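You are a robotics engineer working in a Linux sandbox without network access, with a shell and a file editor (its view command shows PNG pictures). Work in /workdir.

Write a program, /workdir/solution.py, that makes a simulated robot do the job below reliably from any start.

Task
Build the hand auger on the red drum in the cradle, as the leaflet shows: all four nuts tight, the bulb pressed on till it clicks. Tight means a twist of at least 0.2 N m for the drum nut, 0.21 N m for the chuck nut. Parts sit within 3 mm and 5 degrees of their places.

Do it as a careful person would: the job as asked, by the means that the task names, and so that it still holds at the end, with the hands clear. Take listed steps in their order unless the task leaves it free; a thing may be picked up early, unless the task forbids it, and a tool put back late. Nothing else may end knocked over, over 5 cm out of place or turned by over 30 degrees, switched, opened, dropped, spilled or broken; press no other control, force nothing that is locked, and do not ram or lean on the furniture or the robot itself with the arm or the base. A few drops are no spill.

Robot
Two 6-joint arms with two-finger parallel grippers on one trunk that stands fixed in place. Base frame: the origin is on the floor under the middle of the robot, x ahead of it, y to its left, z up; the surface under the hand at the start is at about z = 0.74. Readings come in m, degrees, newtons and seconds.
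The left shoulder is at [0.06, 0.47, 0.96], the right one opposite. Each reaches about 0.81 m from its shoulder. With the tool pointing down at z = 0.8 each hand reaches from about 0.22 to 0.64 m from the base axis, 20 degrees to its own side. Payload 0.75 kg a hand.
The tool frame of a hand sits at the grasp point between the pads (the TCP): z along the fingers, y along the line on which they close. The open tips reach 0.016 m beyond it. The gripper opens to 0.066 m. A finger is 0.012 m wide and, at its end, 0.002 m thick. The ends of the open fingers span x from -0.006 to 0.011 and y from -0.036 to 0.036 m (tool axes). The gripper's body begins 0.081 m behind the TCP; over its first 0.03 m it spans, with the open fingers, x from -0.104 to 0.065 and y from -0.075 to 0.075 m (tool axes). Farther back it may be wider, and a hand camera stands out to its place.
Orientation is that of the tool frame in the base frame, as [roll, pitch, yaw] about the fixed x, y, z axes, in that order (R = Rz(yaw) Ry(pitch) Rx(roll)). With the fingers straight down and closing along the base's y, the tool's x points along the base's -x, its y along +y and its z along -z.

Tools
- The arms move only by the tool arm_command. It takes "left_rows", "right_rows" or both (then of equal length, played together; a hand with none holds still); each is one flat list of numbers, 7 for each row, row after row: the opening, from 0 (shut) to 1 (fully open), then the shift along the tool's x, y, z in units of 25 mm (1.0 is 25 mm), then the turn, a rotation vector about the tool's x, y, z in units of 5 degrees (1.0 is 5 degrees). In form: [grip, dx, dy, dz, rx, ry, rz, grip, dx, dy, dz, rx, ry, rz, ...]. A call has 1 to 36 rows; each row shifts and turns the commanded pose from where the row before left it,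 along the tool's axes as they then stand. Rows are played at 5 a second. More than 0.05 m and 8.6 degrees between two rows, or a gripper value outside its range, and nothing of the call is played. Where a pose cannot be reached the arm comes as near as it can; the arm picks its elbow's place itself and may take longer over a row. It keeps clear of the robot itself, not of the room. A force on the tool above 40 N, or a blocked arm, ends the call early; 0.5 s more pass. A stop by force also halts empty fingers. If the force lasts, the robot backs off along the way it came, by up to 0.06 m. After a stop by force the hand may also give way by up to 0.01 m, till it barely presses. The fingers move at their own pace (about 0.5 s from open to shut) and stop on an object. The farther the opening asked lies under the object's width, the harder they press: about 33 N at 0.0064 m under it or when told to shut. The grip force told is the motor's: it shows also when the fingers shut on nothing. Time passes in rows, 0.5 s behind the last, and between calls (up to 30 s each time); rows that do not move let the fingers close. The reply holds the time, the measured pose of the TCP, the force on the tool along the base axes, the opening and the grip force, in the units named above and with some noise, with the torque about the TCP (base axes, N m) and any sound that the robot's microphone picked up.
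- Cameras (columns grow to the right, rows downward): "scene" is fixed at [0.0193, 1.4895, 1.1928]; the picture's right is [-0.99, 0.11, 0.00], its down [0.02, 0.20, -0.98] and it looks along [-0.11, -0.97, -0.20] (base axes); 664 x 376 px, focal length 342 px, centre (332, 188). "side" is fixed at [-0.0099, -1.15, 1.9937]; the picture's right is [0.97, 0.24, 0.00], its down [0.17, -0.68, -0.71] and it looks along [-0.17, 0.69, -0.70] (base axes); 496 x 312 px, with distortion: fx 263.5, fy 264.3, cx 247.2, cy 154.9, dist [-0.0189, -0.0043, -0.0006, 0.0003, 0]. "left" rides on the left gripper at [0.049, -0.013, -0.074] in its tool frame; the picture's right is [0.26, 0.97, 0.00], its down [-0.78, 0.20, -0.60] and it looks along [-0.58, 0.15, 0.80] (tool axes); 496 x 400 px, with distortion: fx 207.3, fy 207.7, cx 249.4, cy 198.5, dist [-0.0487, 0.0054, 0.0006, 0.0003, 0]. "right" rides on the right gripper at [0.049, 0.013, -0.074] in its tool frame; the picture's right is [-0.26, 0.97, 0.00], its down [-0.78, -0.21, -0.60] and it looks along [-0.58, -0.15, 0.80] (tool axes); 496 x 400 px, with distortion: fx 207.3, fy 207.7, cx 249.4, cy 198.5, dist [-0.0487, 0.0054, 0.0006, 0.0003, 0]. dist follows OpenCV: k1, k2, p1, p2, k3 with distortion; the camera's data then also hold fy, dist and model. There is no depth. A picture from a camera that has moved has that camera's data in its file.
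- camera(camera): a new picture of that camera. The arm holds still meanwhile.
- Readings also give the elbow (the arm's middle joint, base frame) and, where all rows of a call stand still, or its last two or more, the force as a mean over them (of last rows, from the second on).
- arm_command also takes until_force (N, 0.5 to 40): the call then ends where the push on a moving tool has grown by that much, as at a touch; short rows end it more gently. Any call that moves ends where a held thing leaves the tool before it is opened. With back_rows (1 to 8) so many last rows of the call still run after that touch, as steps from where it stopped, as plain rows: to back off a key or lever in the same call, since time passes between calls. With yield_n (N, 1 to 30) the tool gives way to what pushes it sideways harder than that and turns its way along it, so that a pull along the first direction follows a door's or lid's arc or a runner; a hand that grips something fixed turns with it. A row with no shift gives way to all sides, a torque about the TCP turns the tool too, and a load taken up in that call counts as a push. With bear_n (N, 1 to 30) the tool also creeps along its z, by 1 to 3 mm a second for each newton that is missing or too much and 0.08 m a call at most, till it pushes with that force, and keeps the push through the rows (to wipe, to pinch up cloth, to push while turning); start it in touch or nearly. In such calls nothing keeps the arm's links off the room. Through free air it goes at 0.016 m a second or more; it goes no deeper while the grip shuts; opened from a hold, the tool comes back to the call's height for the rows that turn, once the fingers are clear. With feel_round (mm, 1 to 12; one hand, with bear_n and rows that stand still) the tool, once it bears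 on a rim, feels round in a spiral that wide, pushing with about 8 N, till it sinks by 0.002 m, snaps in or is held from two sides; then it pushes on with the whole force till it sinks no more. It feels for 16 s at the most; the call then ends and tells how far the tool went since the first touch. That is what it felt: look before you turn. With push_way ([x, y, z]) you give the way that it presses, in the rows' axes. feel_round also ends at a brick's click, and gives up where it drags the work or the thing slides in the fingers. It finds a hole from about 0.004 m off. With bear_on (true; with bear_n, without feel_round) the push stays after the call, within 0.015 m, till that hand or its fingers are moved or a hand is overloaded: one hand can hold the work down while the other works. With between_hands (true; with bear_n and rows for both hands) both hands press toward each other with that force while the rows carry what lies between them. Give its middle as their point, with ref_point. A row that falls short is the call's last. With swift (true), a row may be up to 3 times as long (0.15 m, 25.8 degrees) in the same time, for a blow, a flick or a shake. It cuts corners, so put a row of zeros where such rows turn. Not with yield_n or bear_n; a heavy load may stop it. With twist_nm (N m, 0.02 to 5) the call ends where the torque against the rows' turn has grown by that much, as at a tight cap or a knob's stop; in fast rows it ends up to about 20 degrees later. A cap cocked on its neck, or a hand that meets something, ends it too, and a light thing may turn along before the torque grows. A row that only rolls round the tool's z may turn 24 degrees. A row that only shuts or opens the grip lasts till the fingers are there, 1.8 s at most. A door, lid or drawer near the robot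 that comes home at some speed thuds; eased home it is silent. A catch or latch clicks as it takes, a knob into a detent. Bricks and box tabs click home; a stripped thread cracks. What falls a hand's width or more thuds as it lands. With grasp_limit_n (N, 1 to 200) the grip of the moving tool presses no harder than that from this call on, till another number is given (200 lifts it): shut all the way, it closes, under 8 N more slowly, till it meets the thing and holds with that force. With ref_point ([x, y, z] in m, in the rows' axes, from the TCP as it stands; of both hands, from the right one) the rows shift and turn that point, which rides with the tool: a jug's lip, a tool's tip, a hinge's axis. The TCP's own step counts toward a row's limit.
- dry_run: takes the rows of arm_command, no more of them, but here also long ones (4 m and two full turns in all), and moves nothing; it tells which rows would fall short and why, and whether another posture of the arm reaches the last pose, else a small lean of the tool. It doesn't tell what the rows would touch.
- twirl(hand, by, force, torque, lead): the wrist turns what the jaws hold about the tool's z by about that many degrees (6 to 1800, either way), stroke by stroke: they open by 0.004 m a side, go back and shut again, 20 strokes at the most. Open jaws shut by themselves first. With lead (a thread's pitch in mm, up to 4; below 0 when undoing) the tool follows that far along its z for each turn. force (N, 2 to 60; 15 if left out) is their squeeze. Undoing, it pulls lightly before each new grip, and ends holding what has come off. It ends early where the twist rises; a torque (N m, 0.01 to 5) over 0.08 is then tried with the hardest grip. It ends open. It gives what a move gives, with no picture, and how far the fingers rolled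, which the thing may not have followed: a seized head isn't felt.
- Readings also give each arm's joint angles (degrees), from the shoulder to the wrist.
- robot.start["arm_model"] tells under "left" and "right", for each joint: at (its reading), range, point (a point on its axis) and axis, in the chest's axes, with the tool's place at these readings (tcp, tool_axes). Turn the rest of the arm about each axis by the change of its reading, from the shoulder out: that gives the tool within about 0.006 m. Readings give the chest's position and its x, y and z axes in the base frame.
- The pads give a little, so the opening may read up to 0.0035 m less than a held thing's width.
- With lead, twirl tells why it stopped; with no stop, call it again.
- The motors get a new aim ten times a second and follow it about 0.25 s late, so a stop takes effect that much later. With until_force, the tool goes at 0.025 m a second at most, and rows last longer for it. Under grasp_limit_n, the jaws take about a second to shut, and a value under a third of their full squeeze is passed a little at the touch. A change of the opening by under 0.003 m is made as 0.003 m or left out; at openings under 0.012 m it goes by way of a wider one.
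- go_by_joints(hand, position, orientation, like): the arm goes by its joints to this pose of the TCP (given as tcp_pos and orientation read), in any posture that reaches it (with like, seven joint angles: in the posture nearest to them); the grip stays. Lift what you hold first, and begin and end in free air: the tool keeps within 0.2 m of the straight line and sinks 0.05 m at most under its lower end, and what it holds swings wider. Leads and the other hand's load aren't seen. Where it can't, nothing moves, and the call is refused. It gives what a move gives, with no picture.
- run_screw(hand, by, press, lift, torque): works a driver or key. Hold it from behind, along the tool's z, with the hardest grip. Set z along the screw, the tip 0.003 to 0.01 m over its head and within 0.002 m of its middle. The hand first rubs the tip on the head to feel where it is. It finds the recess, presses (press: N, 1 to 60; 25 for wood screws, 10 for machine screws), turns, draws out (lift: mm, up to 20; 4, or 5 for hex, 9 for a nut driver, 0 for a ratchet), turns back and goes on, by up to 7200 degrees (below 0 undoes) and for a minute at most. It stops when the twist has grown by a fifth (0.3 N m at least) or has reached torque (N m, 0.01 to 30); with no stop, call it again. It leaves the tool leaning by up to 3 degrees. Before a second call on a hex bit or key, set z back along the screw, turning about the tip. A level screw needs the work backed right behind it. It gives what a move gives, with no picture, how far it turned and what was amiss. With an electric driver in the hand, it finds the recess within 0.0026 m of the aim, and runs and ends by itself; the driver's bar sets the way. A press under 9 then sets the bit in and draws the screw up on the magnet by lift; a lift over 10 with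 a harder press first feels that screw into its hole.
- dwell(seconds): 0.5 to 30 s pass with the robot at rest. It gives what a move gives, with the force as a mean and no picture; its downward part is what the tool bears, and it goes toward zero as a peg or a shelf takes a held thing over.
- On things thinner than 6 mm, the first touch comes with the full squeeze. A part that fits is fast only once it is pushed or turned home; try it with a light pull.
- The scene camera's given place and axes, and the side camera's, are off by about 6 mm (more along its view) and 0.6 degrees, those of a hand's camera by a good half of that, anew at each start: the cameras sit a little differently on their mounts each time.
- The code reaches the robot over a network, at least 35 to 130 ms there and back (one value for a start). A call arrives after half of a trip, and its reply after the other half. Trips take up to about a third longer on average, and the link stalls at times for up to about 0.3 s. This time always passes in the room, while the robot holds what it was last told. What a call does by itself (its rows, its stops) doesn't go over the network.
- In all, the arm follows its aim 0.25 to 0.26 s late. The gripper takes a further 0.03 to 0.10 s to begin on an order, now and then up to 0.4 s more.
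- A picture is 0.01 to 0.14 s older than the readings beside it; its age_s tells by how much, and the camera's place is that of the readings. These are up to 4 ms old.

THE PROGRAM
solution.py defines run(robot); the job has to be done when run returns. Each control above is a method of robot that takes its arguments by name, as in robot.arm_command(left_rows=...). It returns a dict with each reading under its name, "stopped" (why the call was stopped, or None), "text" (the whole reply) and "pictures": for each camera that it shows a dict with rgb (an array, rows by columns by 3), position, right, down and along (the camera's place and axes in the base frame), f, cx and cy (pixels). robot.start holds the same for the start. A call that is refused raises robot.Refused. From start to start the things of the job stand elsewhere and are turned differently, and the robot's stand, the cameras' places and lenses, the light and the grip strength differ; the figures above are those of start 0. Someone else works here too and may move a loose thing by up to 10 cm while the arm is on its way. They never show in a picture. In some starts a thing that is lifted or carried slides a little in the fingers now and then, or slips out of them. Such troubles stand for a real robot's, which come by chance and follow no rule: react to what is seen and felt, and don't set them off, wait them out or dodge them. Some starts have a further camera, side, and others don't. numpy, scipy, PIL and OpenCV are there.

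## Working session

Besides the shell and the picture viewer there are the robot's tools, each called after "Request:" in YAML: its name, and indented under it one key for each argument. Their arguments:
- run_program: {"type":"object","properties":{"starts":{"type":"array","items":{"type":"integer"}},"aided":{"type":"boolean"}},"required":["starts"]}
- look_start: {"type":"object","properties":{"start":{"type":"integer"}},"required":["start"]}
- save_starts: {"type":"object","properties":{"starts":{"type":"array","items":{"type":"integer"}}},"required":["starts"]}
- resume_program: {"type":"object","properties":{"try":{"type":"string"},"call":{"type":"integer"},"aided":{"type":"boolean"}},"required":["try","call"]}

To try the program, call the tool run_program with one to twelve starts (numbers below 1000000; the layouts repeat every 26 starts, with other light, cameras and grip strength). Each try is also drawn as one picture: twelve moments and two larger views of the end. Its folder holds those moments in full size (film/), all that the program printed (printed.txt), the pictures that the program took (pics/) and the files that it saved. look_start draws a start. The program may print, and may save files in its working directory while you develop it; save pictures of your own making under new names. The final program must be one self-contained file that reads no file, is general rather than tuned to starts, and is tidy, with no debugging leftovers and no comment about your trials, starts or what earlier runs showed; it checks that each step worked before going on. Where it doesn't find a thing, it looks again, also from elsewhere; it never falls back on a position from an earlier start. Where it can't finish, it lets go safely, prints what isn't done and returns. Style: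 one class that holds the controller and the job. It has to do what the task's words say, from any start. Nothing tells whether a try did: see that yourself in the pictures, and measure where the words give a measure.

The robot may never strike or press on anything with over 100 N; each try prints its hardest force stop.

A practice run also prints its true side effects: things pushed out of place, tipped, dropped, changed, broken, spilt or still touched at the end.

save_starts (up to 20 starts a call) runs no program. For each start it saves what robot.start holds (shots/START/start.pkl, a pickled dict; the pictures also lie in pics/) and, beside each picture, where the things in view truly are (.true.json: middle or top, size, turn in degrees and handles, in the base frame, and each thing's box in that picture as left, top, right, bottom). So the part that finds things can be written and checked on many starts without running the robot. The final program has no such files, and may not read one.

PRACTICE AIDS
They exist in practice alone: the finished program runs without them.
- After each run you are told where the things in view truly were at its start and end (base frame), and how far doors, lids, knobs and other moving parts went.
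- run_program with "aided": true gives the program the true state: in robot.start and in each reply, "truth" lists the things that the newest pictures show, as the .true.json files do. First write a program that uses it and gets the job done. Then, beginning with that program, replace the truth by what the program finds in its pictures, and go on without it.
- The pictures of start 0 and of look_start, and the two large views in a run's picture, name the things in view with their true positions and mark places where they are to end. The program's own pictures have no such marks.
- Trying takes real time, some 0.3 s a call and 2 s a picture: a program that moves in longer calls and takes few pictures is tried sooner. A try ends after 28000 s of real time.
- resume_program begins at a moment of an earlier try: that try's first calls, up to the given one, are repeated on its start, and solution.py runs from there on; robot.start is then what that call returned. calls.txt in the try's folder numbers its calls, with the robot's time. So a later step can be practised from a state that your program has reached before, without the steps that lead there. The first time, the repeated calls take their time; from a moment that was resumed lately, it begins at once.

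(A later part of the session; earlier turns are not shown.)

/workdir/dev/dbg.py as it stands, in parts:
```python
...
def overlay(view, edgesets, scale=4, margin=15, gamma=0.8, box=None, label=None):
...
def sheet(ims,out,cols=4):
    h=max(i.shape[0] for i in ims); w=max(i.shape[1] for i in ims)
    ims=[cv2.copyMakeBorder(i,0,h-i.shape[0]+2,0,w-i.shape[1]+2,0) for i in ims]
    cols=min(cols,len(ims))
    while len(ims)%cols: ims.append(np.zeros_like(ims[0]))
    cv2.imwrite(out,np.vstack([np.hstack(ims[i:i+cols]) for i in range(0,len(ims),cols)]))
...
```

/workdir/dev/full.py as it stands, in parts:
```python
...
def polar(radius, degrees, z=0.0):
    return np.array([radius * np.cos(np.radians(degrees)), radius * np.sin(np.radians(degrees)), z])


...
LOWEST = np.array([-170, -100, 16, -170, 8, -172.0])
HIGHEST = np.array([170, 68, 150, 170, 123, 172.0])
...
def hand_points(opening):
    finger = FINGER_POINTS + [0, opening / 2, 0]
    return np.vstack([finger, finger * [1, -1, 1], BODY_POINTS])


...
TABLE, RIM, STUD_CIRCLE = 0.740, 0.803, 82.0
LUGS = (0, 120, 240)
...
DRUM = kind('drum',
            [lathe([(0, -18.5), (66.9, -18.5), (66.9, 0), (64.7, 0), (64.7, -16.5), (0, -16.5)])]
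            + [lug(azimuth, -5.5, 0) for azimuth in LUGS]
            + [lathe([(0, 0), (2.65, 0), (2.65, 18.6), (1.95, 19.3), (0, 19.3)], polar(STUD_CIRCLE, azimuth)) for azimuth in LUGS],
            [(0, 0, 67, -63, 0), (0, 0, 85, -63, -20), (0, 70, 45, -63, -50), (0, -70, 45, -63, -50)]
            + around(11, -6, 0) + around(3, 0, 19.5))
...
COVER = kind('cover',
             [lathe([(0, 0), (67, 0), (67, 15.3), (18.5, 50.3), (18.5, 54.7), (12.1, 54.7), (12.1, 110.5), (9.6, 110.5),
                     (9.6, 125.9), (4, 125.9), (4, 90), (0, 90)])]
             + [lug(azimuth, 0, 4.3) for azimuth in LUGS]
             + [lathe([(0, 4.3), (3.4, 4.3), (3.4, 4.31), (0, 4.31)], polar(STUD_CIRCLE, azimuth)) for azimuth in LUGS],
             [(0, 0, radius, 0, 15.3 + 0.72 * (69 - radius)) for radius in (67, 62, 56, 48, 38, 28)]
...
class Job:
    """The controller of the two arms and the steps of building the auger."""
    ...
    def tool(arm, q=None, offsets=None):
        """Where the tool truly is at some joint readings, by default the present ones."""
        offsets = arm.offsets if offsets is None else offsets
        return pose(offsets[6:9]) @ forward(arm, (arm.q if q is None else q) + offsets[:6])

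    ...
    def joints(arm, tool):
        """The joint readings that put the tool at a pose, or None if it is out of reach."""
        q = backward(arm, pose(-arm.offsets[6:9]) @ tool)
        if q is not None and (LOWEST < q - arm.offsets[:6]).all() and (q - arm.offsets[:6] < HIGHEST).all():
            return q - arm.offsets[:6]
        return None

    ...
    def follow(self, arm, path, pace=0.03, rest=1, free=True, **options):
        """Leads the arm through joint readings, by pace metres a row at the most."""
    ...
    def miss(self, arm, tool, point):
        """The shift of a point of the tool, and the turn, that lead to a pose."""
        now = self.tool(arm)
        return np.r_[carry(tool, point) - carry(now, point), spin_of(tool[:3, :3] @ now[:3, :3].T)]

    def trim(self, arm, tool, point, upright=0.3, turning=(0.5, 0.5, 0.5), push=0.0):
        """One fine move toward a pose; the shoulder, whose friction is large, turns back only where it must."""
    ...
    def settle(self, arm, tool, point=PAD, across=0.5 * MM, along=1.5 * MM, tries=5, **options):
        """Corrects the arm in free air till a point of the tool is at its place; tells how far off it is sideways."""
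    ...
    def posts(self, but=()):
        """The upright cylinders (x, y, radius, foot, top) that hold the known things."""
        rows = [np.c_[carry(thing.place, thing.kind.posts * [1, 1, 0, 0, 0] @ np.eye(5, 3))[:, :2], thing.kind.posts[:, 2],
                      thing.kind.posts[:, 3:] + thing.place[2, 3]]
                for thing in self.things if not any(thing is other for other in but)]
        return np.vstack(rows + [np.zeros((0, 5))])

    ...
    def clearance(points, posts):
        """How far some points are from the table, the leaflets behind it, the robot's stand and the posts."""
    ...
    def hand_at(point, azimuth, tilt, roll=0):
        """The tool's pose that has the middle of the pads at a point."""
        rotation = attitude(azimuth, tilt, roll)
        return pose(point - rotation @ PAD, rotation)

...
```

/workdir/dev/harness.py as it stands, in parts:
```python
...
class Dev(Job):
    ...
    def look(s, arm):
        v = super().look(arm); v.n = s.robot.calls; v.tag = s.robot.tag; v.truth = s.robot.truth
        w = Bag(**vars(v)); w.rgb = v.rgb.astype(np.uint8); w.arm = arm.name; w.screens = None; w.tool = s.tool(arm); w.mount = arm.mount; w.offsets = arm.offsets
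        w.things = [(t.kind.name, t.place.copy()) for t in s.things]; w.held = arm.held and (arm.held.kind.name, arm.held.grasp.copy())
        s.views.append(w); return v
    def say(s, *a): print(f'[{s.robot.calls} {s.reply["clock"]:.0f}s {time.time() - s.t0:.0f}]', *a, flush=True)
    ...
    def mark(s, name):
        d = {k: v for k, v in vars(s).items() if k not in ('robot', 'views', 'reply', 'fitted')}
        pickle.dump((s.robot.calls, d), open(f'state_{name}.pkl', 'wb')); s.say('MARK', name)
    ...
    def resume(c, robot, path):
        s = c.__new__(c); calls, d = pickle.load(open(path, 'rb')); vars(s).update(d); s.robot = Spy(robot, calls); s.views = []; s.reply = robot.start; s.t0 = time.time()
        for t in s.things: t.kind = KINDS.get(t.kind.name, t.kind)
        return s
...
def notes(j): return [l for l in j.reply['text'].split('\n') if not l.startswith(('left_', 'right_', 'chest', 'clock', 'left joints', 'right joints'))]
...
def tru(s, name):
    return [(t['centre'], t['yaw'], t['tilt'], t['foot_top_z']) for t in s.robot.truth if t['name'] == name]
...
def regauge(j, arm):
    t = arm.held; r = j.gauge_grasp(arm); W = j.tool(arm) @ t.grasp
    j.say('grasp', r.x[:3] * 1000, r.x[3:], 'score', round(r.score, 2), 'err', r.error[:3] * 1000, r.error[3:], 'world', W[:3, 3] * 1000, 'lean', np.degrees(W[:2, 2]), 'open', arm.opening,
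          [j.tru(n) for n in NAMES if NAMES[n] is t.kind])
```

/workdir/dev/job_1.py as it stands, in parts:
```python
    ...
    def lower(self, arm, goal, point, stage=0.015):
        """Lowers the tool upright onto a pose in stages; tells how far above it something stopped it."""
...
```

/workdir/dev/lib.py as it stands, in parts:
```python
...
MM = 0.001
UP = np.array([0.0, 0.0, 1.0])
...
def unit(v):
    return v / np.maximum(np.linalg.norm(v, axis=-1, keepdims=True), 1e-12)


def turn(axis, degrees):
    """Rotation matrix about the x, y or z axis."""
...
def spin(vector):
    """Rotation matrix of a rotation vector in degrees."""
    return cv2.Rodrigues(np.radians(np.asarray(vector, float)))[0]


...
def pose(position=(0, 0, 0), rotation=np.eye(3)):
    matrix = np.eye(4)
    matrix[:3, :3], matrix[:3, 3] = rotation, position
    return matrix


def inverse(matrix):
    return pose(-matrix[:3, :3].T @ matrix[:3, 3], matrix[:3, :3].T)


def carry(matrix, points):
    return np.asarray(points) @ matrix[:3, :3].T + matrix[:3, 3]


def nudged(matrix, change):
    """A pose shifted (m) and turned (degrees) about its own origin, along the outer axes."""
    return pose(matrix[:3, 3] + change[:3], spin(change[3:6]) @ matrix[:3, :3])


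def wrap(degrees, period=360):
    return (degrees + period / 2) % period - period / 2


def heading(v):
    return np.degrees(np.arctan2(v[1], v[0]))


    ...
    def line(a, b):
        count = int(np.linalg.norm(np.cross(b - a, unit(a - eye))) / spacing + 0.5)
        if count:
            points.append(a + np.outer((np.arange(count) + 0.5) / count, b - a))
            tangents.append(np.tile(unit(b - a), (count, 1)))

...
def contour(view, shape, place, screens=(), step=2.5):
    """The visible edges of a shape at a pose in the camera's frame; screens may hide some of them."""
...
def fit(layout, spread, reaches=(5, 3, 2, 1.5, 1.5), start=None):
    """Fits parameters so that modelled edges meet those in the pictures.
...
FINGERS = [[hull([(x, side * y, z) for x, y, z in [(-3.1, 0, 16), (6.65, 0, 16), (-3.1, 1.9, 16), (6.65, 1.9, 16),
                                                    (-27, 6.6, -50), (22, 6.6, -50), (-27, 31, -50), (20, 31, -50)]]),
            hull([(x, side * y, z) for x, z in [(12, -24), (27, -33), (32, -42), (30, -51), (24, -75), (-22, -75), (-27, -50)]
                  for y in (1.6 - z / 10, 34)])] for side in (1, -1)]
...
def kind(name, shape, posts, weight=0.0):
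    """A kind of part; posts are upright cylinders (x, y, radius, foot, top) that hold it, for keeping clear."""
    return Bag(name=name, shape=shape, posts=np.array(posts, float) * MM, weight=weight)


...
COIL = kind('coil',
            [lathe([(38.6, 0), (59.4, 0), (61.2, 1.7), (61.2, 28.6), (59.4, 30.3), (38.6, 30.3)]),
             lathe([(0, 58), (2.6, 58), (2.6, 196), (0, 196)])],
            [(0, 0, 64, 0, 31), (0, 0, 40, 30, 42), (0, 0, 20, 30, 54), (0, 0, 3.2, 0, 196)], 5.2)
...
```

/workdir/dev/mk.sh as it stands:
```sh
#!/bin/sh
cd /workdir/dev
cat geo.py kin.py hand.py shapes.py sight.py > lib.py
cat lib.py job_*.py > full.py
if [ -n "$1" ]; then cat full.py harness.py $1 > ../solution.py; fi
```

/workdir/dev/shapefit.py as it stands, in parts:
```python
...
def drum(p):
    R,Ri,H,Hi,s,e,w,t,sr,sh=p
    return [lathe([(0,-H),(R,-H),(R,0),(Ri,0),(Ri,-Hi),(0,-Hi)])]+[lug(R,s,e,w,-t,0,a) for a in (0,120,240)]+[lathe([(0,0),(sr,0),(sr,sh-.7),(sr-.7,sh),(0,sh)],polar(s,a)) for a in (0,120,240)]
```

Request:
resume_program:
  try: "022_start0"
  call: 119
  aided: true

```text
start 0: the program ran to its end; ended at 203 s after 3 calls; force stops 0; side effects: ha cover is still touched; picture: runs/023_start0/film.png
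truly, at the start (base frame, m): cable coil middle [0.625, 0.358, 0.838], turned -96.0 degrees; drum cover middle [0.421, 0.311, 0.804], turned -60.0 degrees; thrust ring middle [0.614, 0.204, 0.744], turned 58.0 degrees; pistol grip middle [0.591, -0.093, 0.763], turned 2.0 degrees; cable collet middle [0.393, 0.027, 0.747], turned 149.0 degrees; drum nut middle [0.321, -0.046, 0.747], turned -125.0 degrees; drum nut middle [0.661, -0.163, 0.747], turned 102.0 degrees; drum nut middle [0.53, -0.211, 0.747], turned -40.0 degrees; chuck nut middle [0.319, -0.193, 0.758], turned 10.0 degrees; auger bulb middle [0.412, -0.236, 0.763], turned 11.0 degrees; auger parts board middle [0.4, -0.115, 0.749], turned -90.0 degrees; auger drum middle [0.538, 0.1, 0.787], turned -90.0 degrees; thick washer middle [0.407, -0.319, 0.758], turned -90.0 degrees; thick washer middle [0.407, -0.373, 0.758], turned -90.0 degrees; sleeve board middle [0.435, -0.4, 0.751], turned -90.0 degrees; thumb nut middle [0.407, -0.427, 0.756], turned -90.0 degrees
truly, at the end (base frame, m): cable coil middle [0.523, 0.101, 0.882], turned -132.0 degrees; drum cover middle [0.536, 0.102, 0.988], turned -88.0 degrees; thrust ring middle [0.614, 0.204, 0.744], turned 58.0 degrees; pistol grip middle [0.591, -0.093, 0.763], turned 2.0 degrees; drum nut middle [0.53, -0.211, 0.747], turned -40.0 degrees; chuck nut middle [0.319, -0.193, 0.758], turned 10.0 degrees; auger bulb middle [0.412, -0.236, 0.763], turned 11.0 degrees; auger drum middle [0.537, 0.1, 0.787], turned -90.0 degrees; auger parts board middle [0.4, -0.115, 0.749], turned -90.0 degrees; leaflet middle [0.83, 0.092, 0.873], turned -89.0 degrees
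```

```bash
cd /workdir; cat runs/023_start0/out.txt | cut -c1-560
```

```text
[119 196s 0] at [2.06 2.47 0.48] foot [ -0.64   0.38 131.24] lean [-0.84  1.07] yaw -0.2290638347002485 [-2.9, 0.9, 8.9] ['taken']
  [120] stopped: stopped in row 5 (left hand): it sank and bears again, or is held from two sides; the commanded pose is now the measured one
[120 203s 13] at [ 2.03  3.03 -7.13] foot [ -0.77   0.61 123.63] lean [-0.72  1.49] yaw 1.8557892895756538 [4.7, -4.5, 2.3] ['the left tool went since the first touch: [0.0, 0.0008, -0.0074]', 'stopped in row 5 (left hand): it sank and bears again, or is held from two sides; the commanded pose is now the measured one']
[122 203s 15] grasp [ 0.03  0.07 -0.08] [ 0.08 -0.03  0.01] score 0.8 err [0.19 0.11 0.25] [0.16 0.14 0.14] world [525.57 102.83 926.92] lean [-0.75  1.53] open 0.024 [[([0.536, 0.102, 0.988], -88.0, 1, [0.921, 1.055])]]
[122 203s 15] at [ 1.97  3.05 -7.1 ] foot [ -0.81   0.6  123.66] lean [-0.75  1.53] yaw 1.7925564295340735 [4.7, -4.5, 2.3] ['the left tool went since the first touch: [0.0, 0.0008, -0.0074]', 'stopped in row 5 (left hand): it sank and bears again, or is held from two sides; the commanded pose is now the measured one']
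[122 203s 15] MARK felt
[122 203s 15] end
```

```bash
cd /workdir; cat >> dev/job_1.py <<'EOF'

    def witness(self, view, arm, fixed):
        """Where a held part truly is, from a picture of the other hand that also shows some things of known place."""
        thing = arm.held
        place, middle = self.tool(arm) @ thing.grasp, pose(fixed[0].place[:3, 3])

        def layout(x):
            eye = inverse(middle @ pose(x[6:9], spin(x[9:])) @ inverse(middle) @ view.pose)
            items = [(thing.kind.shape, eye @ nudged(place, x))] + [(other.kind.shape, eye @ other.place) for other in fixed]
            hand = [(FINGERS[k], eye @ self.tool(arm) @ pose([0, side * arm.opening / 2, 0])) for k, side in enumerate((1, -1))]
            return [(view, *item, view.screens + hand + [other for other in items if other is not item]) for item in items]

        found = fit(layout, [2 * MM] * 3 + [0.7] * 3 + [2 * MM] * 3 + [0.4] * 3)
        found.place, found.items = nudged(place, found.x), layout(found.x)
        return found
EOF
cat >> dev/harness.py <<'EOF'
def show(found, name):
    sys.path.insert(0, '/workdir/dev'); from dbg import overlay
    v = found.items[0][0]; cv2.imwrite(name + '.png', overlay(v, [contour(*it) for it in found.items], 700))
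def where(j, arm, ref=None):
    t = arm.held; W = j.tool(arm) @ t.grasp; D = j.drum.place[:3, 3] if ref is None else ref
    j.say('foot', (W[:3, 3] - D) * 1000, 'lean', np.degrees(W[:2, 2]), 'yaw', round(wrap(heading(W[:3, 0]) - heading(j.drum.place[:3, 0]), 120), 2), j.reply[arm.name + '_force'], arm.opening, [n for n in notes(j) if not n.startswith(('taken', 'stopped'))])
def wit(j, arm, other, fixed, name=None):
    f = j.witness(j.look(other), arm, fixed); j.say('witness', f.x[:3] * 1000, f.x[3:6], 'err', f.error[:3] * 1000, f.error[3:6], 'cam', f.x[6:9] * 1000, f.x[9:], np.round(f.scores, 2))
    if name: show(f, name)
    return f
EOF
cat > dev/e7.py <<'EOF'
def begin(robot):
    return Dev.resume(robot,'/workdir/runs/023_start0/state_felt.pkl')
def main(j):
    L,R=j.arms; D=j.drum.place[:3,3]; t=L.held; fixed=[j.drum,j.thing(COIL)]
    wit(j,L,R,fixed,'w0')
    W=j.tool(L)@t.grasp; rel=round(wrap(heading(W[:3,0])-heading(j.drum.place[:3,0]))/120)*120
    def goal(at): return pose(at,j.drum.place[:3,:3]@turn('z',rel))@inverse(t.grasp)
    neck=carry(t.grasp,UP*.06); foot=t.grasp[:3,3]
    at=np.r_[carry(W,UP*.06)[:2],D[2]]
    a=j.lower(L,pose(UP*.035)@goal(at),neck); where(j,L); f=wit(j,L,R,fixed,'w1'); j.mark('c35')
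    if a>.01: return
    t.grasp=inverse(j.tool(L))@f.place; foot=t.grasp[:3,3]
    j.settle(L,pose(UP*.026)@goal(D),foot,turning=(.5,.5,1.5)); where(j,L); f=wit(j,L,R,fixed,'w2'); t.grasp=inverse(j.tool(L))@f.place; foot=t.grasp[:3,3]
    j.settle(L,pose(UP*.023)@goal(D),foot,turning=(.5,.5,1.5)); where(j,L); j.mark('c23')
    a=j.lower(L,pose(-UP*.003)@goal(D),foot,.008); where(j,L); wit(j,L,R,fixed,'w3'); j.say(j.tru('drum cover')); j.mark('c0')
EOF
dev/mk.sh e7.py
```

```text
(no output)
```

Request:
resume_program:
  try: "023_start0"
  call: 122
  aided: true

```text
start 0: the program ran to its end; ended at 205 s after 3 calls; force stops 0; side effects: ha cover is still touched; ha cover does not stay where it was left; picture: runs/024_start0/film.png
truly, at the start (base frame, m): cable coil middle [0.625, 0.358, 0.838], turned -96.0 degrees; drum cover middle [0.421, 0.311, 0.804], turned -60.0 degrees; thrust ring middle [0.614, 0.204, 0.744], turned 58.0 degrees; pistol grip middle [0.591, -0.093, 0.763], turned 2.0 degrees; cable collet middle [0.393, 0.027, 0.747], turned 149.0 degrees; drum nut middle [0.321, -0.046, 0.747], turned -125.0 degrees; drum nut middle [0.661, -0.163, 0.747], turned 102.0 degrees; drum nut middle [0.53, -0.211, 0.747], turned -40.0 degrees; chuck nut middle [0.319, -0.193, 0.758], turned 10.0 degrees; auger bulb middle [0.412, -0.236, 0.763], turned 11.0 degrees; auger parts board middle [0.4, -0.115, 0.749], turned -90.0 degrees; auger drum middle [0.538, 0.1, 0.787], turned -90.0 degrees; thick washer middle [0.407, -0.319, 0.758], turned -90.0 degrees; thick washer middle [0.407, -0.373, 0.758], turned -90.0 degrees; sleeve board middle [0.435, -0.4, 0.751], turned -90.0 degrees; thumb nut middle [0.407, -0.427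, 0.756], turned -90.0 degrees
truly, at the end (base frame, m): cable coil middle [0.524, 0.101, 0.882], turned -132.0 degrees; drum cover middle [0.538, 0.101, 0.984], turned -90.0 degrees; thrust ring middle [0.614, 0.204, 0.744], turned 58.0 degrees; pistol grip middle [0.591, -0.093, 0.763], turned 2.0 degrees; drum nut middle [0.53, -0.211, 0.747], turned -40.0 degrees; chuck nut middle [0.319, -0.193, 0.758], turned 10.0 degrees; auger bulb middle [0.412, -0.236, 0.763], turned 11.0 degrees; auger drum middle [0.537, 0.1, 0.787], turned -90.0 degrees; auger parts board middle [0.4, -0.115, 0.749], turned -90.0 degrees; leaflet middle [0.83, 0.092, 0.873], turned -89.0 degrees
```

```bash
cd /workdir; cat runs/024_start0/out.txt | cut -c1-260; cat > tmp/sh.py <<'EOF'
import sys; sys.path.insert(0,'/workdir/dev')
from dbg import *
ims=[cv2.imread(f) for f in sys.argv[2:]]; sheet([i for i in ims if i is not None],'/workdir/tmp/v.png',int(sys.argv[1]))
EOF
python3 tmp/sh.py 3 runs/024_start0/w[013].png
```

```text
[123 203s 1] witness [-1.48 -1.25 -4.32] [-1.97  1.74 -0.12] err [0.34 0.35 0.25] [0.17 0.18 0.6 ] cam [ 0.04 -0.46  0.52] [ 0.37 -0.24  0.11] [0.71 0.82 0.79]
[124 205s 6]   miss [ -2.6   0.8 -84.8] [ 1.3  1.  -0.3] F [3.4, -6.5, 10.9] open 0.024 
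[124 205s 6] foot [  2.096   0.025 119.836] lean [-1.042  1.315] yaw 0.31 [3.4, -6.5, 10.9] 0.024 []
[125 205s 8] witness [ 0.929  0.689 -1.24 ] [-0.78  -0.294 -0.045] err [0.651 0.578 0.413] [0.322 0.306 0.668] cam [ 0.011 -0.619  0.567] [ 0.193 -0.51  -0.044] [0.43 0.81 0.76]
[125 205s 8] MARK c35
[125 205s 8] end
```

View /workdir/tmp/v.png

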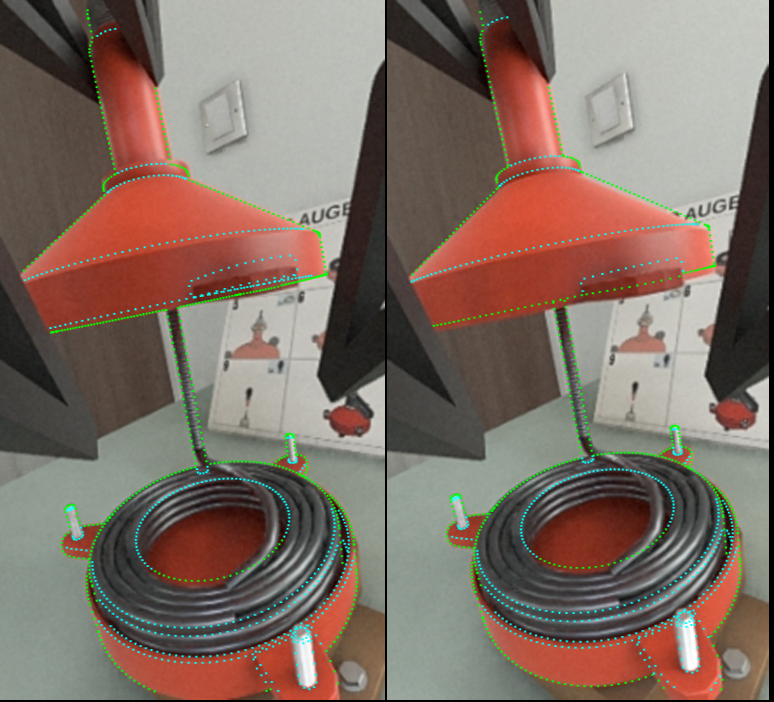

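```bash
cd /workdir; cat > dev/e7.py <<'EOF'
def begin(robot):
    return Dev.resume(robot,'/workdir/runs/022_start0/state_cover_high.pkl')
def main(j):
    L,R=j.arms; D=j.drum.place[:3,3]; t=L.held; fixed=[j.drum,j.thing(COIL)]
    W=j.tool(L)@t.grasp; rel=round(wrap(heading(W[:3,0])-heading(j.drum.place[:3,0]))/120)*120
    def goal(at): return pose(at,j.drum.place[:3,:3]@turn('z',rel))@inverse(t.grasp)
    neck=carry(t.grasp,UP*.05); c=np.r_[j.thing(COIL).place[:2,3],D[2]]; j.trace=lambda *a:None
    for k,d in enumerate([(0,0),(0,1.2),(0,2.4),(-1.2,1.2),(1.2,1.2),(0,-1.2),(-1.2,0),(1.2,0)]):
        at=c+np.r_[d,0]*MM
        j.line(L,pose(UP*.16)@goal(at),.01); j.line(L,pose(UP*.142)@goal(at),.006); j.settle(L,pose(UP*.138)@goal(at),neck,along=.003,across=.0004)
        if k in (0,): wit(j,L,R,fixed,'w0')
        out=[]
        for z in (132,127,122,117,112,107):
            j.trim(L,pose(UP*z*MM)@goal(at),neck); m=j.miss(L,pose(UP*z*MM)@goal(at),neck)*1000; out.append(np.r_[d-m[:2],z-m[2]].round(1))
            if m[2]<-7: break
        j.say(d,*out,j.reply['left_force'])
    j.line(L,pose(UP*.16)@goal(at),.01); regauge(j,L); j.say(j.tru('cable coil'))
EOF
dev/mk.sh e7.py
```

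```text
(no output)
```

Request:
resume_program:
  try: "022_start0"
  call: 109
  aided: true

```text
start 0: the program ran to its end; ended at 268 s after 73 calls; force stops 0; side effects: ha cover is still touched; picture: runs/025_start0/film.png
truly, at the start (base frame, m): cable coil middle [0.625, 0.358, 0.838], turned -96.0 degrees; drum cover middle [0.421, 0.311, 0.804], turned -60.0 degrees; thrust ring middle [0.614, 0.204, 0.744], turned 58.0 degrees; pistol grip middle [0.591, -0.093, 0.763], turned 2.0 degrees; cable collet middle [0.393, 0.027, 0.747], turned 149.0 degrees; drum nut middle [0.321, -0.046, 0.747], turned -125.0 degrees; drum nut middle [0.661, -0.163, 0.747], turned 102.0 degrees; drum nut middle [0.53, -0.211, 0.747], turned -40.0 degrees; chuck nut middle [0.319, -0.193, 0.758], turned 10.0 degrees; auger bulb middle [0.412, -0.236, 0.763], turned 11.0 degrees; auger parts board middle [0.4, -0.115, 0.749], turned -90.0 degrees; auger drum middle [0.538, 0.1, 0.787], turned -90.0 degrees; thick washer middle [0.407, -0.319, 0.758], turned -90.0 degrees; thick washer middle [0.407, -0.373, 0.758], turned -90.0 degrees; sleeve board middle [0.435, -0.4, 0.751], turned -90.0 degrees; thumb nut middle [0.407, -0.427, 0.756], turned -90.0 degrees
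truly, at the end (base frame, m): cable coil middle [0.523, 0.101, 0.882], turned -132.0 degrees; drum cover middle [0.535, 0.099, 1.022], turned -90.0 degrees; thrust ring middle [0.614, 0.204, 0.744], turned 58.0 degrees; pistol grip middle [0.591, -0.093, 0.763], turned 2.0 degrees; drum nut middle [0.53, -0.211, 0.747], turned -40.0 degrees; chuck nut middle [0.319, -0.193, 0.758], turned 10.0 degrees; auger bulb middle [0.412, -0.236, 0.763], turned 11.0 degrees; auger drum middle [0.537, 0.1, 0.787], turned -90.0 degrees; auger parts board middle [0.4, -0.115, 0.749], turned -90.0 degrees; leaflet middle [0.83, 0.092, 0.873], turned -89.0 degrees
```

```bash
cd /workdir; cat runs/025_start0/out.txt | cut -c1-260
```

```text
[116 195s 15] witness [-0.4  -0.2  -3.36] [-1.2   0.89  0.12] err [0.37 0.4  0.26] [0.16 0.15 0.42] cam [ 0.4 -0.8  0.5] [-0.03 -0.04  0.09] [0.83 0.8  0.8 ]
[119 198s 20] (0, 0) [  0.5   1.  135.7] [  0.8   1.  131.9] [  1.6   0.5 129.7] [7.5, -6.7, 12.5]
[127 207s 32] (0, 1.2) [ -0.3   1.7 132.1] [  0.4   0.6 131. ] [  0.6   0.1 130.6] [11.3, -14.0, 7.5]
[133 214s 42] (0, 2.4) [  0.1   3.1 133.9] [  0.4   2.  132.4] [  1.6   0.8 131.8] [5.7, -6.6, 10.7]
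[140 222s 51] (-1.2, 1.2) [ -1.    1.8 132.8] [ -0.7   1.1 132.4] [ -1.6   0.4 131.4] [11.7, -14.5, 7.2]
[151 234s 72] (1.2, 1.2) [  2.    0.5 133.7] [  3.6  -0.5 131.8] [  2.9  -0.2 128. ] [  3.4  -0.4 126.1] [11.0, -11.9, 15.3]
[159 243s 91] (0, -1.2) [  0.1   0.5 131. ] [  1.1   0.1 130.2] [  3.3  -1.  128.3] [  4.4  -2.4 126.7] [9.2, -11.1, 15.6]
[169 254s 115] (-1.2, 0) [ -0.2  -0.2 133. ] [  0.5   0.  129.9] [  0.9  -0.6 129.6] [12.3, -14.3, 6.9]
[180 266s 138] (1.2, 0) [  0.9   0.6 131.9] [  2.7  -1.2 130.9] [  3.7  -1.7 127.6] [  3.8  -1.4 125.9] [8.8, -11.8, 16.7]
[182 268s 143] grasp [ 0.008  0.024 -0.034] [0.234 0.111 0.118] score 0.77 err [0.192 0.109 0.258] [0.161 0.137 0.138] world [523.38  101.966 961.151] lean [ 0.166 -0.081] open 0.024 [[([0.535, 0.099, 1.022], -90.0, 0, [0.957, 1.087])]]
[182 268s 143] [([0.523, 0.101, 0.882], -132.0, 0, [0.784, 0.98])]
[182 268s 143] end
```

```bash
cd /workdir; cat > dev/e7.py <<'EOF'
def begin(robot):
    return Dev.resume(robot,'/workdir/runs/022_start0/state_cover_high.pkl')
def main(j):
    L,R=j.arms; D=j.drum.place[:3,3]; t=L.held; fixed=[j.drum,j.thing(COIL)]
    j.line(R,pose(unit((j.tool(R)[:3,3]-D)*[1,1,0])*.06-UP*.02)@j.tool(R))
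    W=j.tool(L)@t.grasp; rel=round(wrap(heading(W[:3,0])-heading(j.drum.place[:3,0]))/120)*120
    def goal(at): return pose(at,j.drum.place[:3,:3]@turn('z',rel))@inverse(t.grasp)
    neck=carry(t.grasp,UP*.05); at=np.r_[j.thing(COIL).place[:2,3],D[2]]; foot=t.grasp[:3,3]
    j.line(L,pose(UP*.145)@goal(at),.01); j.settle(L,pose(UP*.14)@goal(at),neck,along=.003); wit(j,L,R,fixed,'w0')
    a=j.lower(L,pose(UP*.035)@goal(at),neck); where(j,L); f=wit(j,L,R,fixed,'w1'); j.mark('c35')
    if a>.01: return
    t.grasp=inverse(j.tool(L))@f.place; foot=t.grasp[:3,3]
    j.settle(L,pose(UP*.026)@goal(D),foot,turning=(.5,.5,1.5)); where(j,L); f=wit(j,L,R,fixed,'w2'); t.grasp=inverse(j.tool(L))@f.place; foot=t.grasp[:3,3]
    j.settle(L,pose(UP*.023)@goal(D),foot,turning=(.5,.5,1.5)); where(j,L); j.mark('c23')
    a=j.lower(L,pose(-UP*.003)@goal(D),foot,.008); where(j,L); wit(j,L,R,fixed,'w3'); j.say(j.tru('drum cover')); j.mark('c0')
EOF
dev/mk.sh e7.py
```

```text
(no output)
```

Request:
resume_program:
  try: "022_start0"
  call: 109
  aided: true

```text
start 0: the program ran to its end; ended at 219 s after 27 calls; force stops 0; side effects: ha cover is still touched; picture: runs/026_start0/film.png
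truly, at the start (base frame, m): cable coil middle [0.625, 0.358, 0.838], turned -96.0 degrees; drum cover middle [0.421, 0.311, 0.804], turned -60.0 degrees; thrust ring middle [0.614, 0.204, 0.744], turned 58.0 degrees; pistol grip middle [0.591, -0.093, 0.763], turned 2.0 degrees; cable collet middle [0.393, 0.027, 0.747], turned 149.0 degrees; drum nut middle [0.321, -0.046, 0.747], turned -125.0 degrees; drum nut middle [0.661, -0.163, 0.747], turned 102.0 degrees; drum nut middle [0.53, -0.211, 0.747], turned -40.0 degrees; chuck nut middle [0.319, -0.193, 0.758], turned 10.0 degrees; auger bulb middle [0.412, -0.236, 0.763], turned 11.0 degrees; auger parts board middle [0.4, -0.115, 0.749], turned -90.0 degrees; auger drum middle [0.538, 0.1, 0.787], turned -90.0 degrees; thick washer middle [0.407, -0.319, 0.758], turned -90.0 degrees; thick washer middle [0.407, -0.373, 0.758], turned -90.0 degrees; sleeve board middle [0.435, -0.4, 0.751], turned -90.0 degrees; thumb nut middle [0.407, -0.427, 0.756], turned -90.0 degrees
truly, at the end (base frame, m): cable coil middle [0.525, 0.099, 0.882], turned -133.0 degrees; drum cover middle [0.537, 0.1, 0.866], turned -90.0 degrees; thrust ring middle [0.614, 0.204, 0.744], turned 58.0 degrees; pistol grip middle [0.591, -0.093, 0.763], turned 2.0 degrees; drum nut middle [0.53, -0.211, 0.747], turned -40.0 degrees; chuck nut middle [0.319, -0.193, 0.758], turned 10.0 degrees; auger bulb middle [0.412, -0.236, 0.763], turned 11.0 degrees; auger drum middle [0.537, 0.1, 0.787], turned -90.0 degrees; auger parts board middle [0.4, -0.115, 0.749], turned -90.0 degrees; leaflet middle [0.83, 0.092, 0.873], turned -89.0 degrees; sleeve board middle [0.435, -0.4, 0.751], turned -90.0 degrees; field stack middle [0.61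, -0.385, 0.763], turned -90.0 degrees; thumb nut middle [0.407, -0.427, 0.756], turned -90.0 degrees
```

```bash
cd /workdir; cat runs/026_start0/out.txt | cut -c1-260; python3 tmp/sh.py 3 runs/026_start0/w[013].png
```

```text
[113 192s 8] witness [-0.17  0.33 -2.04] [ 0.04 -0.14  0.02] err [0.48 0.51 0.33] [0.19 0.19 0.47] cam [ 0.12 -0.99  1.  ] [ 0.03 -0.15  0.01] [0.9  0.84 0.73]
[114 194s 12]   miss [ -0.6  -1.4 -87.6] [-0.2  0.   0. ] F [0.4, 0.4, -0.1] open 0.024 
[115 195s 16]   miss [ -0.5  -1.5 -74.4] [-0.   0.2  0.1] F [3.9, -3.7, 4.7] open 0.024 
[116 197s 19]   miss [ -1.1  -1.3 -60.2] [-0.2  0.1 -0.5] F [3.6, -1.7, 3.2] open 0.024 
[117 198s 23]   miss [ -0.3  -1.3 -46.7] [0.  0.1 0.2] F [3.2, -1.9, 4.2] open 0.024 
[118 200s 29]   miss [ -0.2  -1.5 -30.7] [ 0.   0.2 -0.1] F [-2.2, 4.8, 0.3] open 0.024 
[119 202s 34]   miss [ -0.9  -0.4 -18.9] [0.1 0.1 0.1] F [2.9, -2.0, 4.4] open 0.024 
[120 203s 38]   miss [-1.  -0.2 -0.5] [0.2 0.  0.1] F [4.6, -1.6, 3.9] open 0.024 
[120 203s 38] foot [-2.365 -1.172 35.515] lean [-0.037  0.163] yaw -0.1 [4.6, -1.6, 3.9] 0.024 []
[121 203s 40] witness [-0.482  0.097 -1.697] [-0.12   0.032  0.027] err [0.645 0.617 0.532] [0.328 0.358 0.317] cam [ 0.493 -0.224  0.758] [ 0.112 -0.091  0.025] [0.94 0.82 0.4 ]
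[121 203s 40] MARK c35
[126 208s 54] foot [-0.783 -0.557 25.631] lean [ 0.555 -0.522] yaw -0.03 [-0.4, -0.3, 0.2] 0.024 []
[127 208s 55] witness [ 0.103 -0.396  0.245] [ 0.152  0.015 -0.066] err [0.608 0.581 0.569] [0.321 0.365 0.331] cam [ 0.665 -0.268  0.277] [0.138 0.096 0.005] [0.94 0.85 0.54]
[132 214s 67] foot [-0.458  0.619 20.466] lean [ 0.353 -0.539] yaw 0.21 [1.6, -0.6, -1.1] 0.024 []
[132 214s 67] MARK c23
[133 215s 70]   miss [ -0.1  -0.2 -16.6] [ 0.2 -0.1 -0. ] F [1.7, -2.1, 3.7] open 0.024 
[134 217s 74]   miss [-0.4  0.1 -9.6] [0.1 0.  0.2] F [3.0, -2.4, 3.3] open 0.024 
[135 219s 77]   miss [-0.6  0.5 -3.3] [ 0.1  0.2 -0.1] F [2.8, -4.0, 6.2] open 0.024 
[135 219s 77] foot [ 0.64  -0.458  0.283] lean [-0.239  0.128] yaw 0.14 [2.8, -4.0, 6.2] 0.024 []
[136 219s 78] witness [-0.246  0.344  0.274] [-0.163  0.24  -0.453] err [0.582 0.611 0.589] [0.313 0.344 0.344] cam [ 0.8   -0.116  0.349] [ 0.257 -0.02   0.077] [0.69 0.85 0.  ]
[136 219s 78] [([0.537, 0.1, 0.866], -90.0, 0, [0.802, 0.93])]
[136 219s 78] MARK c0
[136 219s 78] end
```

View /workdir/tmp/v.png

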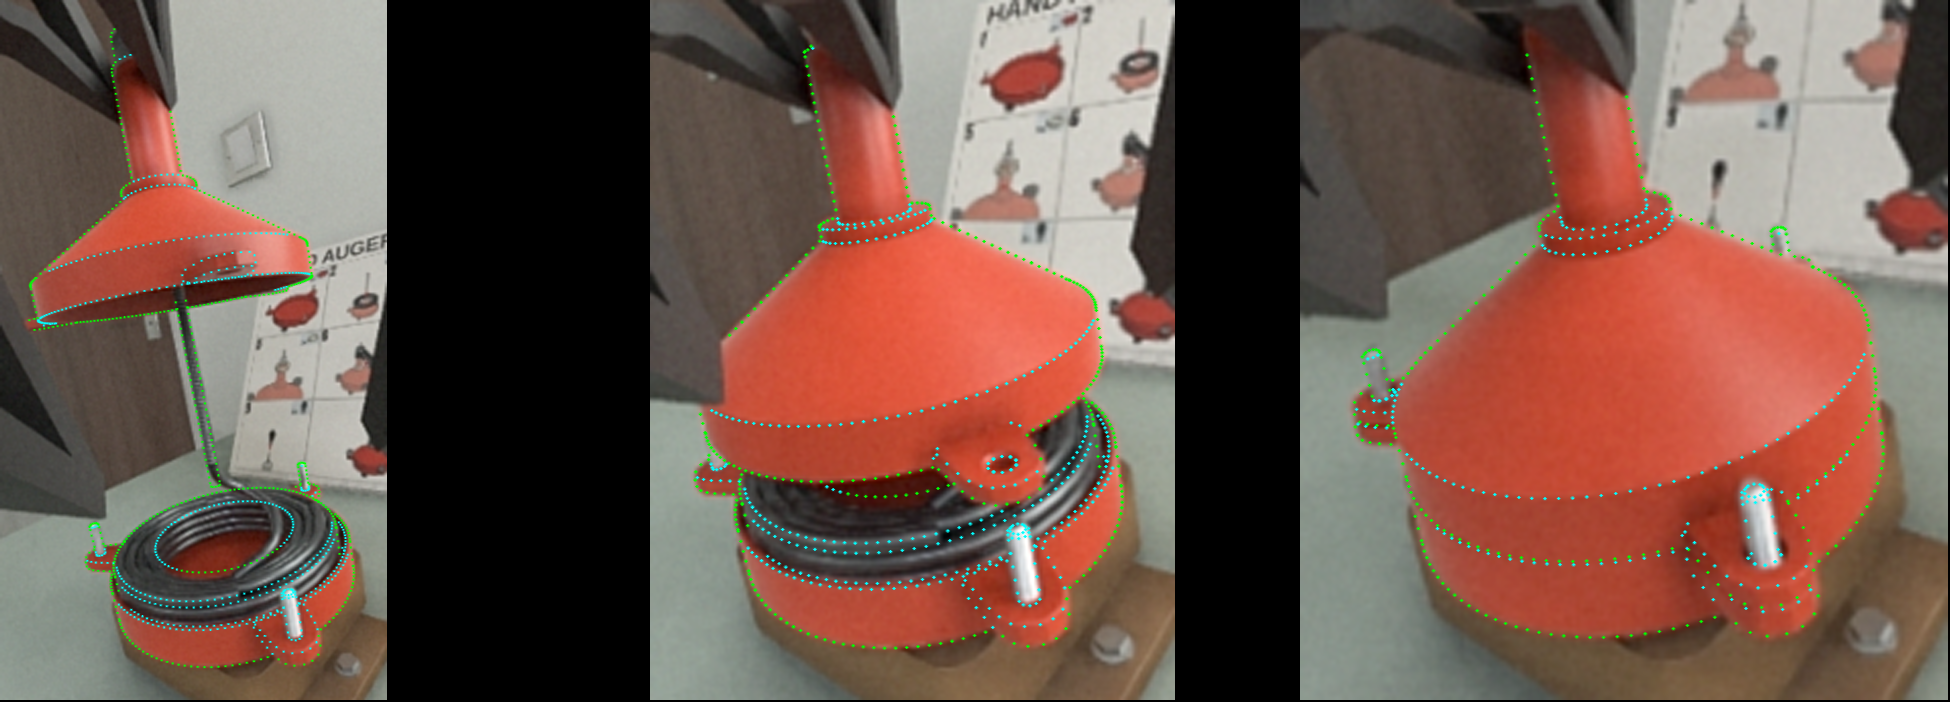

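```bash
cd /workdir; cat > dev/e7.py <<'EOF'
def begin(robot):
    return Dev.resume(robot,'/workdir/runs/026_start0/state_c0.pkl')
def about(P,a): return pose(P)@pose(rotation=turn('z',a))@pose(-P)
def main(j):
    L,R=j.arms; D=j.drum.place[:3,3]; t=L.held; G=j.tool(L)
    for a in (-2,-4,-7,-10,-14):
        j.follow(L,[j.joints(L,about(D,a)@G)],rest=2,free=False); where(j,L); j.say(j.reply['left_ft_torque'])
        if abs(j.reply['left_ft_torque'][2])>.45: break
    j.look(R); j.say(j.tru('auger drum'),j.tru('drum cover'))
EOF
dev/mk.sh e7.py
```

```text
(no output)
```

Request:
resume_program:
  try: "026_start0"
  call: 136
  aided: true

```text
start 0: the program ran to its end; ended at 221 s after 3 calls; force stops 0; side effects: ha cover is still touched; picture: runs/027_start0/film.png
truly, at the start (base frame, m): cable coil middle [0.625, 0.358, 0.838], turned -96.0 degrees; drum cover middle [0.421, 0.311, 0.804], turned -60.0 degrees; thrust ring middle [0.614, 0.204, 0.744], turned 58.0 degrees; pistol grip middle [0.591, -0.093, 0.763], turned 2.0 degrees; cable collet middle [0.393, 0.027, 0.747], turned 149.0 degrees; drum nut middle [0.321, -0.046, 0.747], turned -125.0 degrees; drum nut middle [0.661, -0.163, 0.747], turned 102.0 degrees; drum nut middle [0.53, -0.211, 0.747], turned -40.0 degrees; chuck nut middle [0.319, -0.193, 0.758], turned 10.0 degrees; auger bulb middle [0.412, -0.236, 0.763], turned 11.0 degrees; auger parts board middle [0.4, -0.115, 0.749], turned -90.0 degrees; auger drum middle [0.538, 0.1, 0.787], turned -90.0 degrees; thick washer middle [0.407, -0.319, 0.758], turned -90.0 degrees; thick washer middle [0.407, -0.373, 0.758], turned -90.0 degrees; sleeve board middle [0.435, -0.4, 0.751], turned -90.0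 degrees; thumb nut middle [0.407, -0.427, 0.756], turned -90.0 degrees
truly, at the end (base frame, m): cable coil middle [0.525, 0.098, 0.882], turned -134.0 degrees; drum cover middle [0.538, 0.099, 0.866], turned -92.0 degrees; thrust ring middle [0.614, 0.204, 0.744], turned 58.0 degrees; pistol grip middle [0.591, -0.093, 0.763], turned 2.0 degrees; drum nut middle [0.53, -0.211, 0.747], turned -40.0 degrees; chuck nut middle [0.319, -0.193, 0.758], turned 10.0 degrees; auger bulb middle [0.412, -0.236, 0.763], turned 11.0 degrees; auger drum middle [0.538, 0.099, 0.787], turned -92.0 degrees; auger parts board middle [0.4, -0.115, 0.749], turned -90.0 degrees; leaflet middle [0.83, 0.092, 0.873], turned -89.0 degrees; sleeve board middle [0.435, -0.4, 0.751], turned -90.0 degrees; field stack middle [0.61, -0.385, 0.763], turned -90.0 degrees; thumb nut middle [0.407, -0.427, 0.756], turned -90.0 degrees
```

```bash
cd /workdir; cat runs/027_start0/out.txt | cut -c1-260
```

```text
[137 220s 3] foot [ 1.48 -0.6   0.8 ] lean [-0.37 -0.04] yaw -1.51 [11.4, -14.4, -4.0] 0.024 []
[137 220s 3] [0.18, 0.04, 0.22]
[138 221s 6] foot [ 1.35 -1.39  0.72] lean [-0.31  0.5 ] yaw -3.0 [11.4, -14.5, -3.7] 0.0239 []
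[138 221s 6] [0.25, 0.1, 0.6]
[139 221s 7] [([0.538, 0.099, 0.787], -92.0, 0, [0.752, 0.822])] [([0.538, 0.099, 0.866], -92.0, 0, [0.802, 0.93])]
[139 221s 7] end
```

```bash
cd /workdir; cat > tmp/r1.py <<'EOF'
import sys; sys.path.insert(0,'/workdir/dev')
from full import *
j=Job.__new__(Job); arms=[Bag(name=n,side=s,shoulder=np.array([.06,.47*s,.96]),offsets=np.zeros(12),held=None) for n,s in (('L',1),('R',-1))]
body=hand_points(.029); upper=body[body[:,2]<-.01]
HIGHEST[:]=[170,68,150,170,123,172]; LOWEST[2]=float(sys.argv[1]); LOWEST[4]=8
for D in [(.526,.1),(.526,.15),(.526,.2),(.526,.05),(.476,0),(.476,.05),(.476,.1),(.476,.2),(.425,.15),(.476,-.1),(.576,0)]:
    D=np.r_[D,RIM]; j.things=[Bag(kind=COVER,place=pose(D)),Bag(kind=COIL,place=pose(D-UP*.019)),Bag(kind=DRUM,place=pose(D))]; posts=j.posts(); out=[]
    for a in LUGS:
        P=D+polar(.082,a,.03); res=[]
        for arm in arms:
            best=(0,)
            for tilt in range(0,85,5):
                ok=[]; azs=np.arange(-200,200,4)
                for az in azs:
                    T=j.hand_at(P,az,tilt); q=j.joints(arm,T)
                    ok.append(q is not None and j.clearance(carry(T,upper),posts)>.003)
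                e=np.flatnonzero(np.diff(np.r_[0,ok,0]))
                for s,t in zip(e[::2],e[1::2]):
                    if azs[t-1]-azs[s]>best[0]: best=(int(azs[t-1]-azs[s]),tilt,int(azs[s]))
            res.append(f'{arm.name}{best}')
        out.append(' '.join(res))
    print(D[:2],' | '.join(out),flush=True)
EOF
python3 tmp/r1.py 20
```

```text
[0.526 0.1  ] L(20, 45, -92) R(0,) | L(200, 35, -160) R(0,) | L(80, 40, -48) R(116, 40, -8)
[0.526 0.15 ] L(24, 40, -96) R(0,) | L(200, 35, -160) R(0,) | L(96, 40, -48) R(88, 50, 8)
[0.526 0.2  ] L(32, 40, -104) R(0,) | L(192, 30, -156) R(0,) | L(116, 25, -32) R(56, 55, 28)
[0.526 0.05 ] L(12, 50, -84) R(0,) | L(188, 30, -152) R(20, 50, 28) | L(60, 40, -48) R(148, 30, -28)
[0.476 0.   ] L(20, 50, -92) R(20, 50, 72) | L(196, 35, -156) R(52, 45, -4) | L(52, 45, -48) R(196, 35, -40)
[0.476 0.05 ] L(28, 40, -100) R(8, 50, 72) | L(200, 35, -160) R(32, 50, 16) | L(68, 40, -48) R(180, 35, -40)
[0.476 0.1  ] L(36, 40, -108) R(0,) | L(200, 35, -160) R(4, 50, 44) | L(88, 40, -48) R(144, 40, -20)
[0.476 0.2  ] L(56, 10, -160) R(0,) | L(192, 30, -156) R(0,) | L(160, 25, -32) R(84, 65, 16)
[0.425 0.15 ] L(68, 20, -160) R(0,) | L(192, 30, -156) R(0,) | L(152, 25, -32) R(132, 40, -8)
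[ 0.476 -0.1  ] L(0,) R(36, 40, 72) | L(144, 40, -124) R(88, 40, -40) | L(4, 50, -48) R(200, 35, -40)
[0.576 0.   ] L(0,) R(0,) | L(144, 25, -112) R(32, 50, 16) | L(32, 50, -48) R(144, 25, -32)
```

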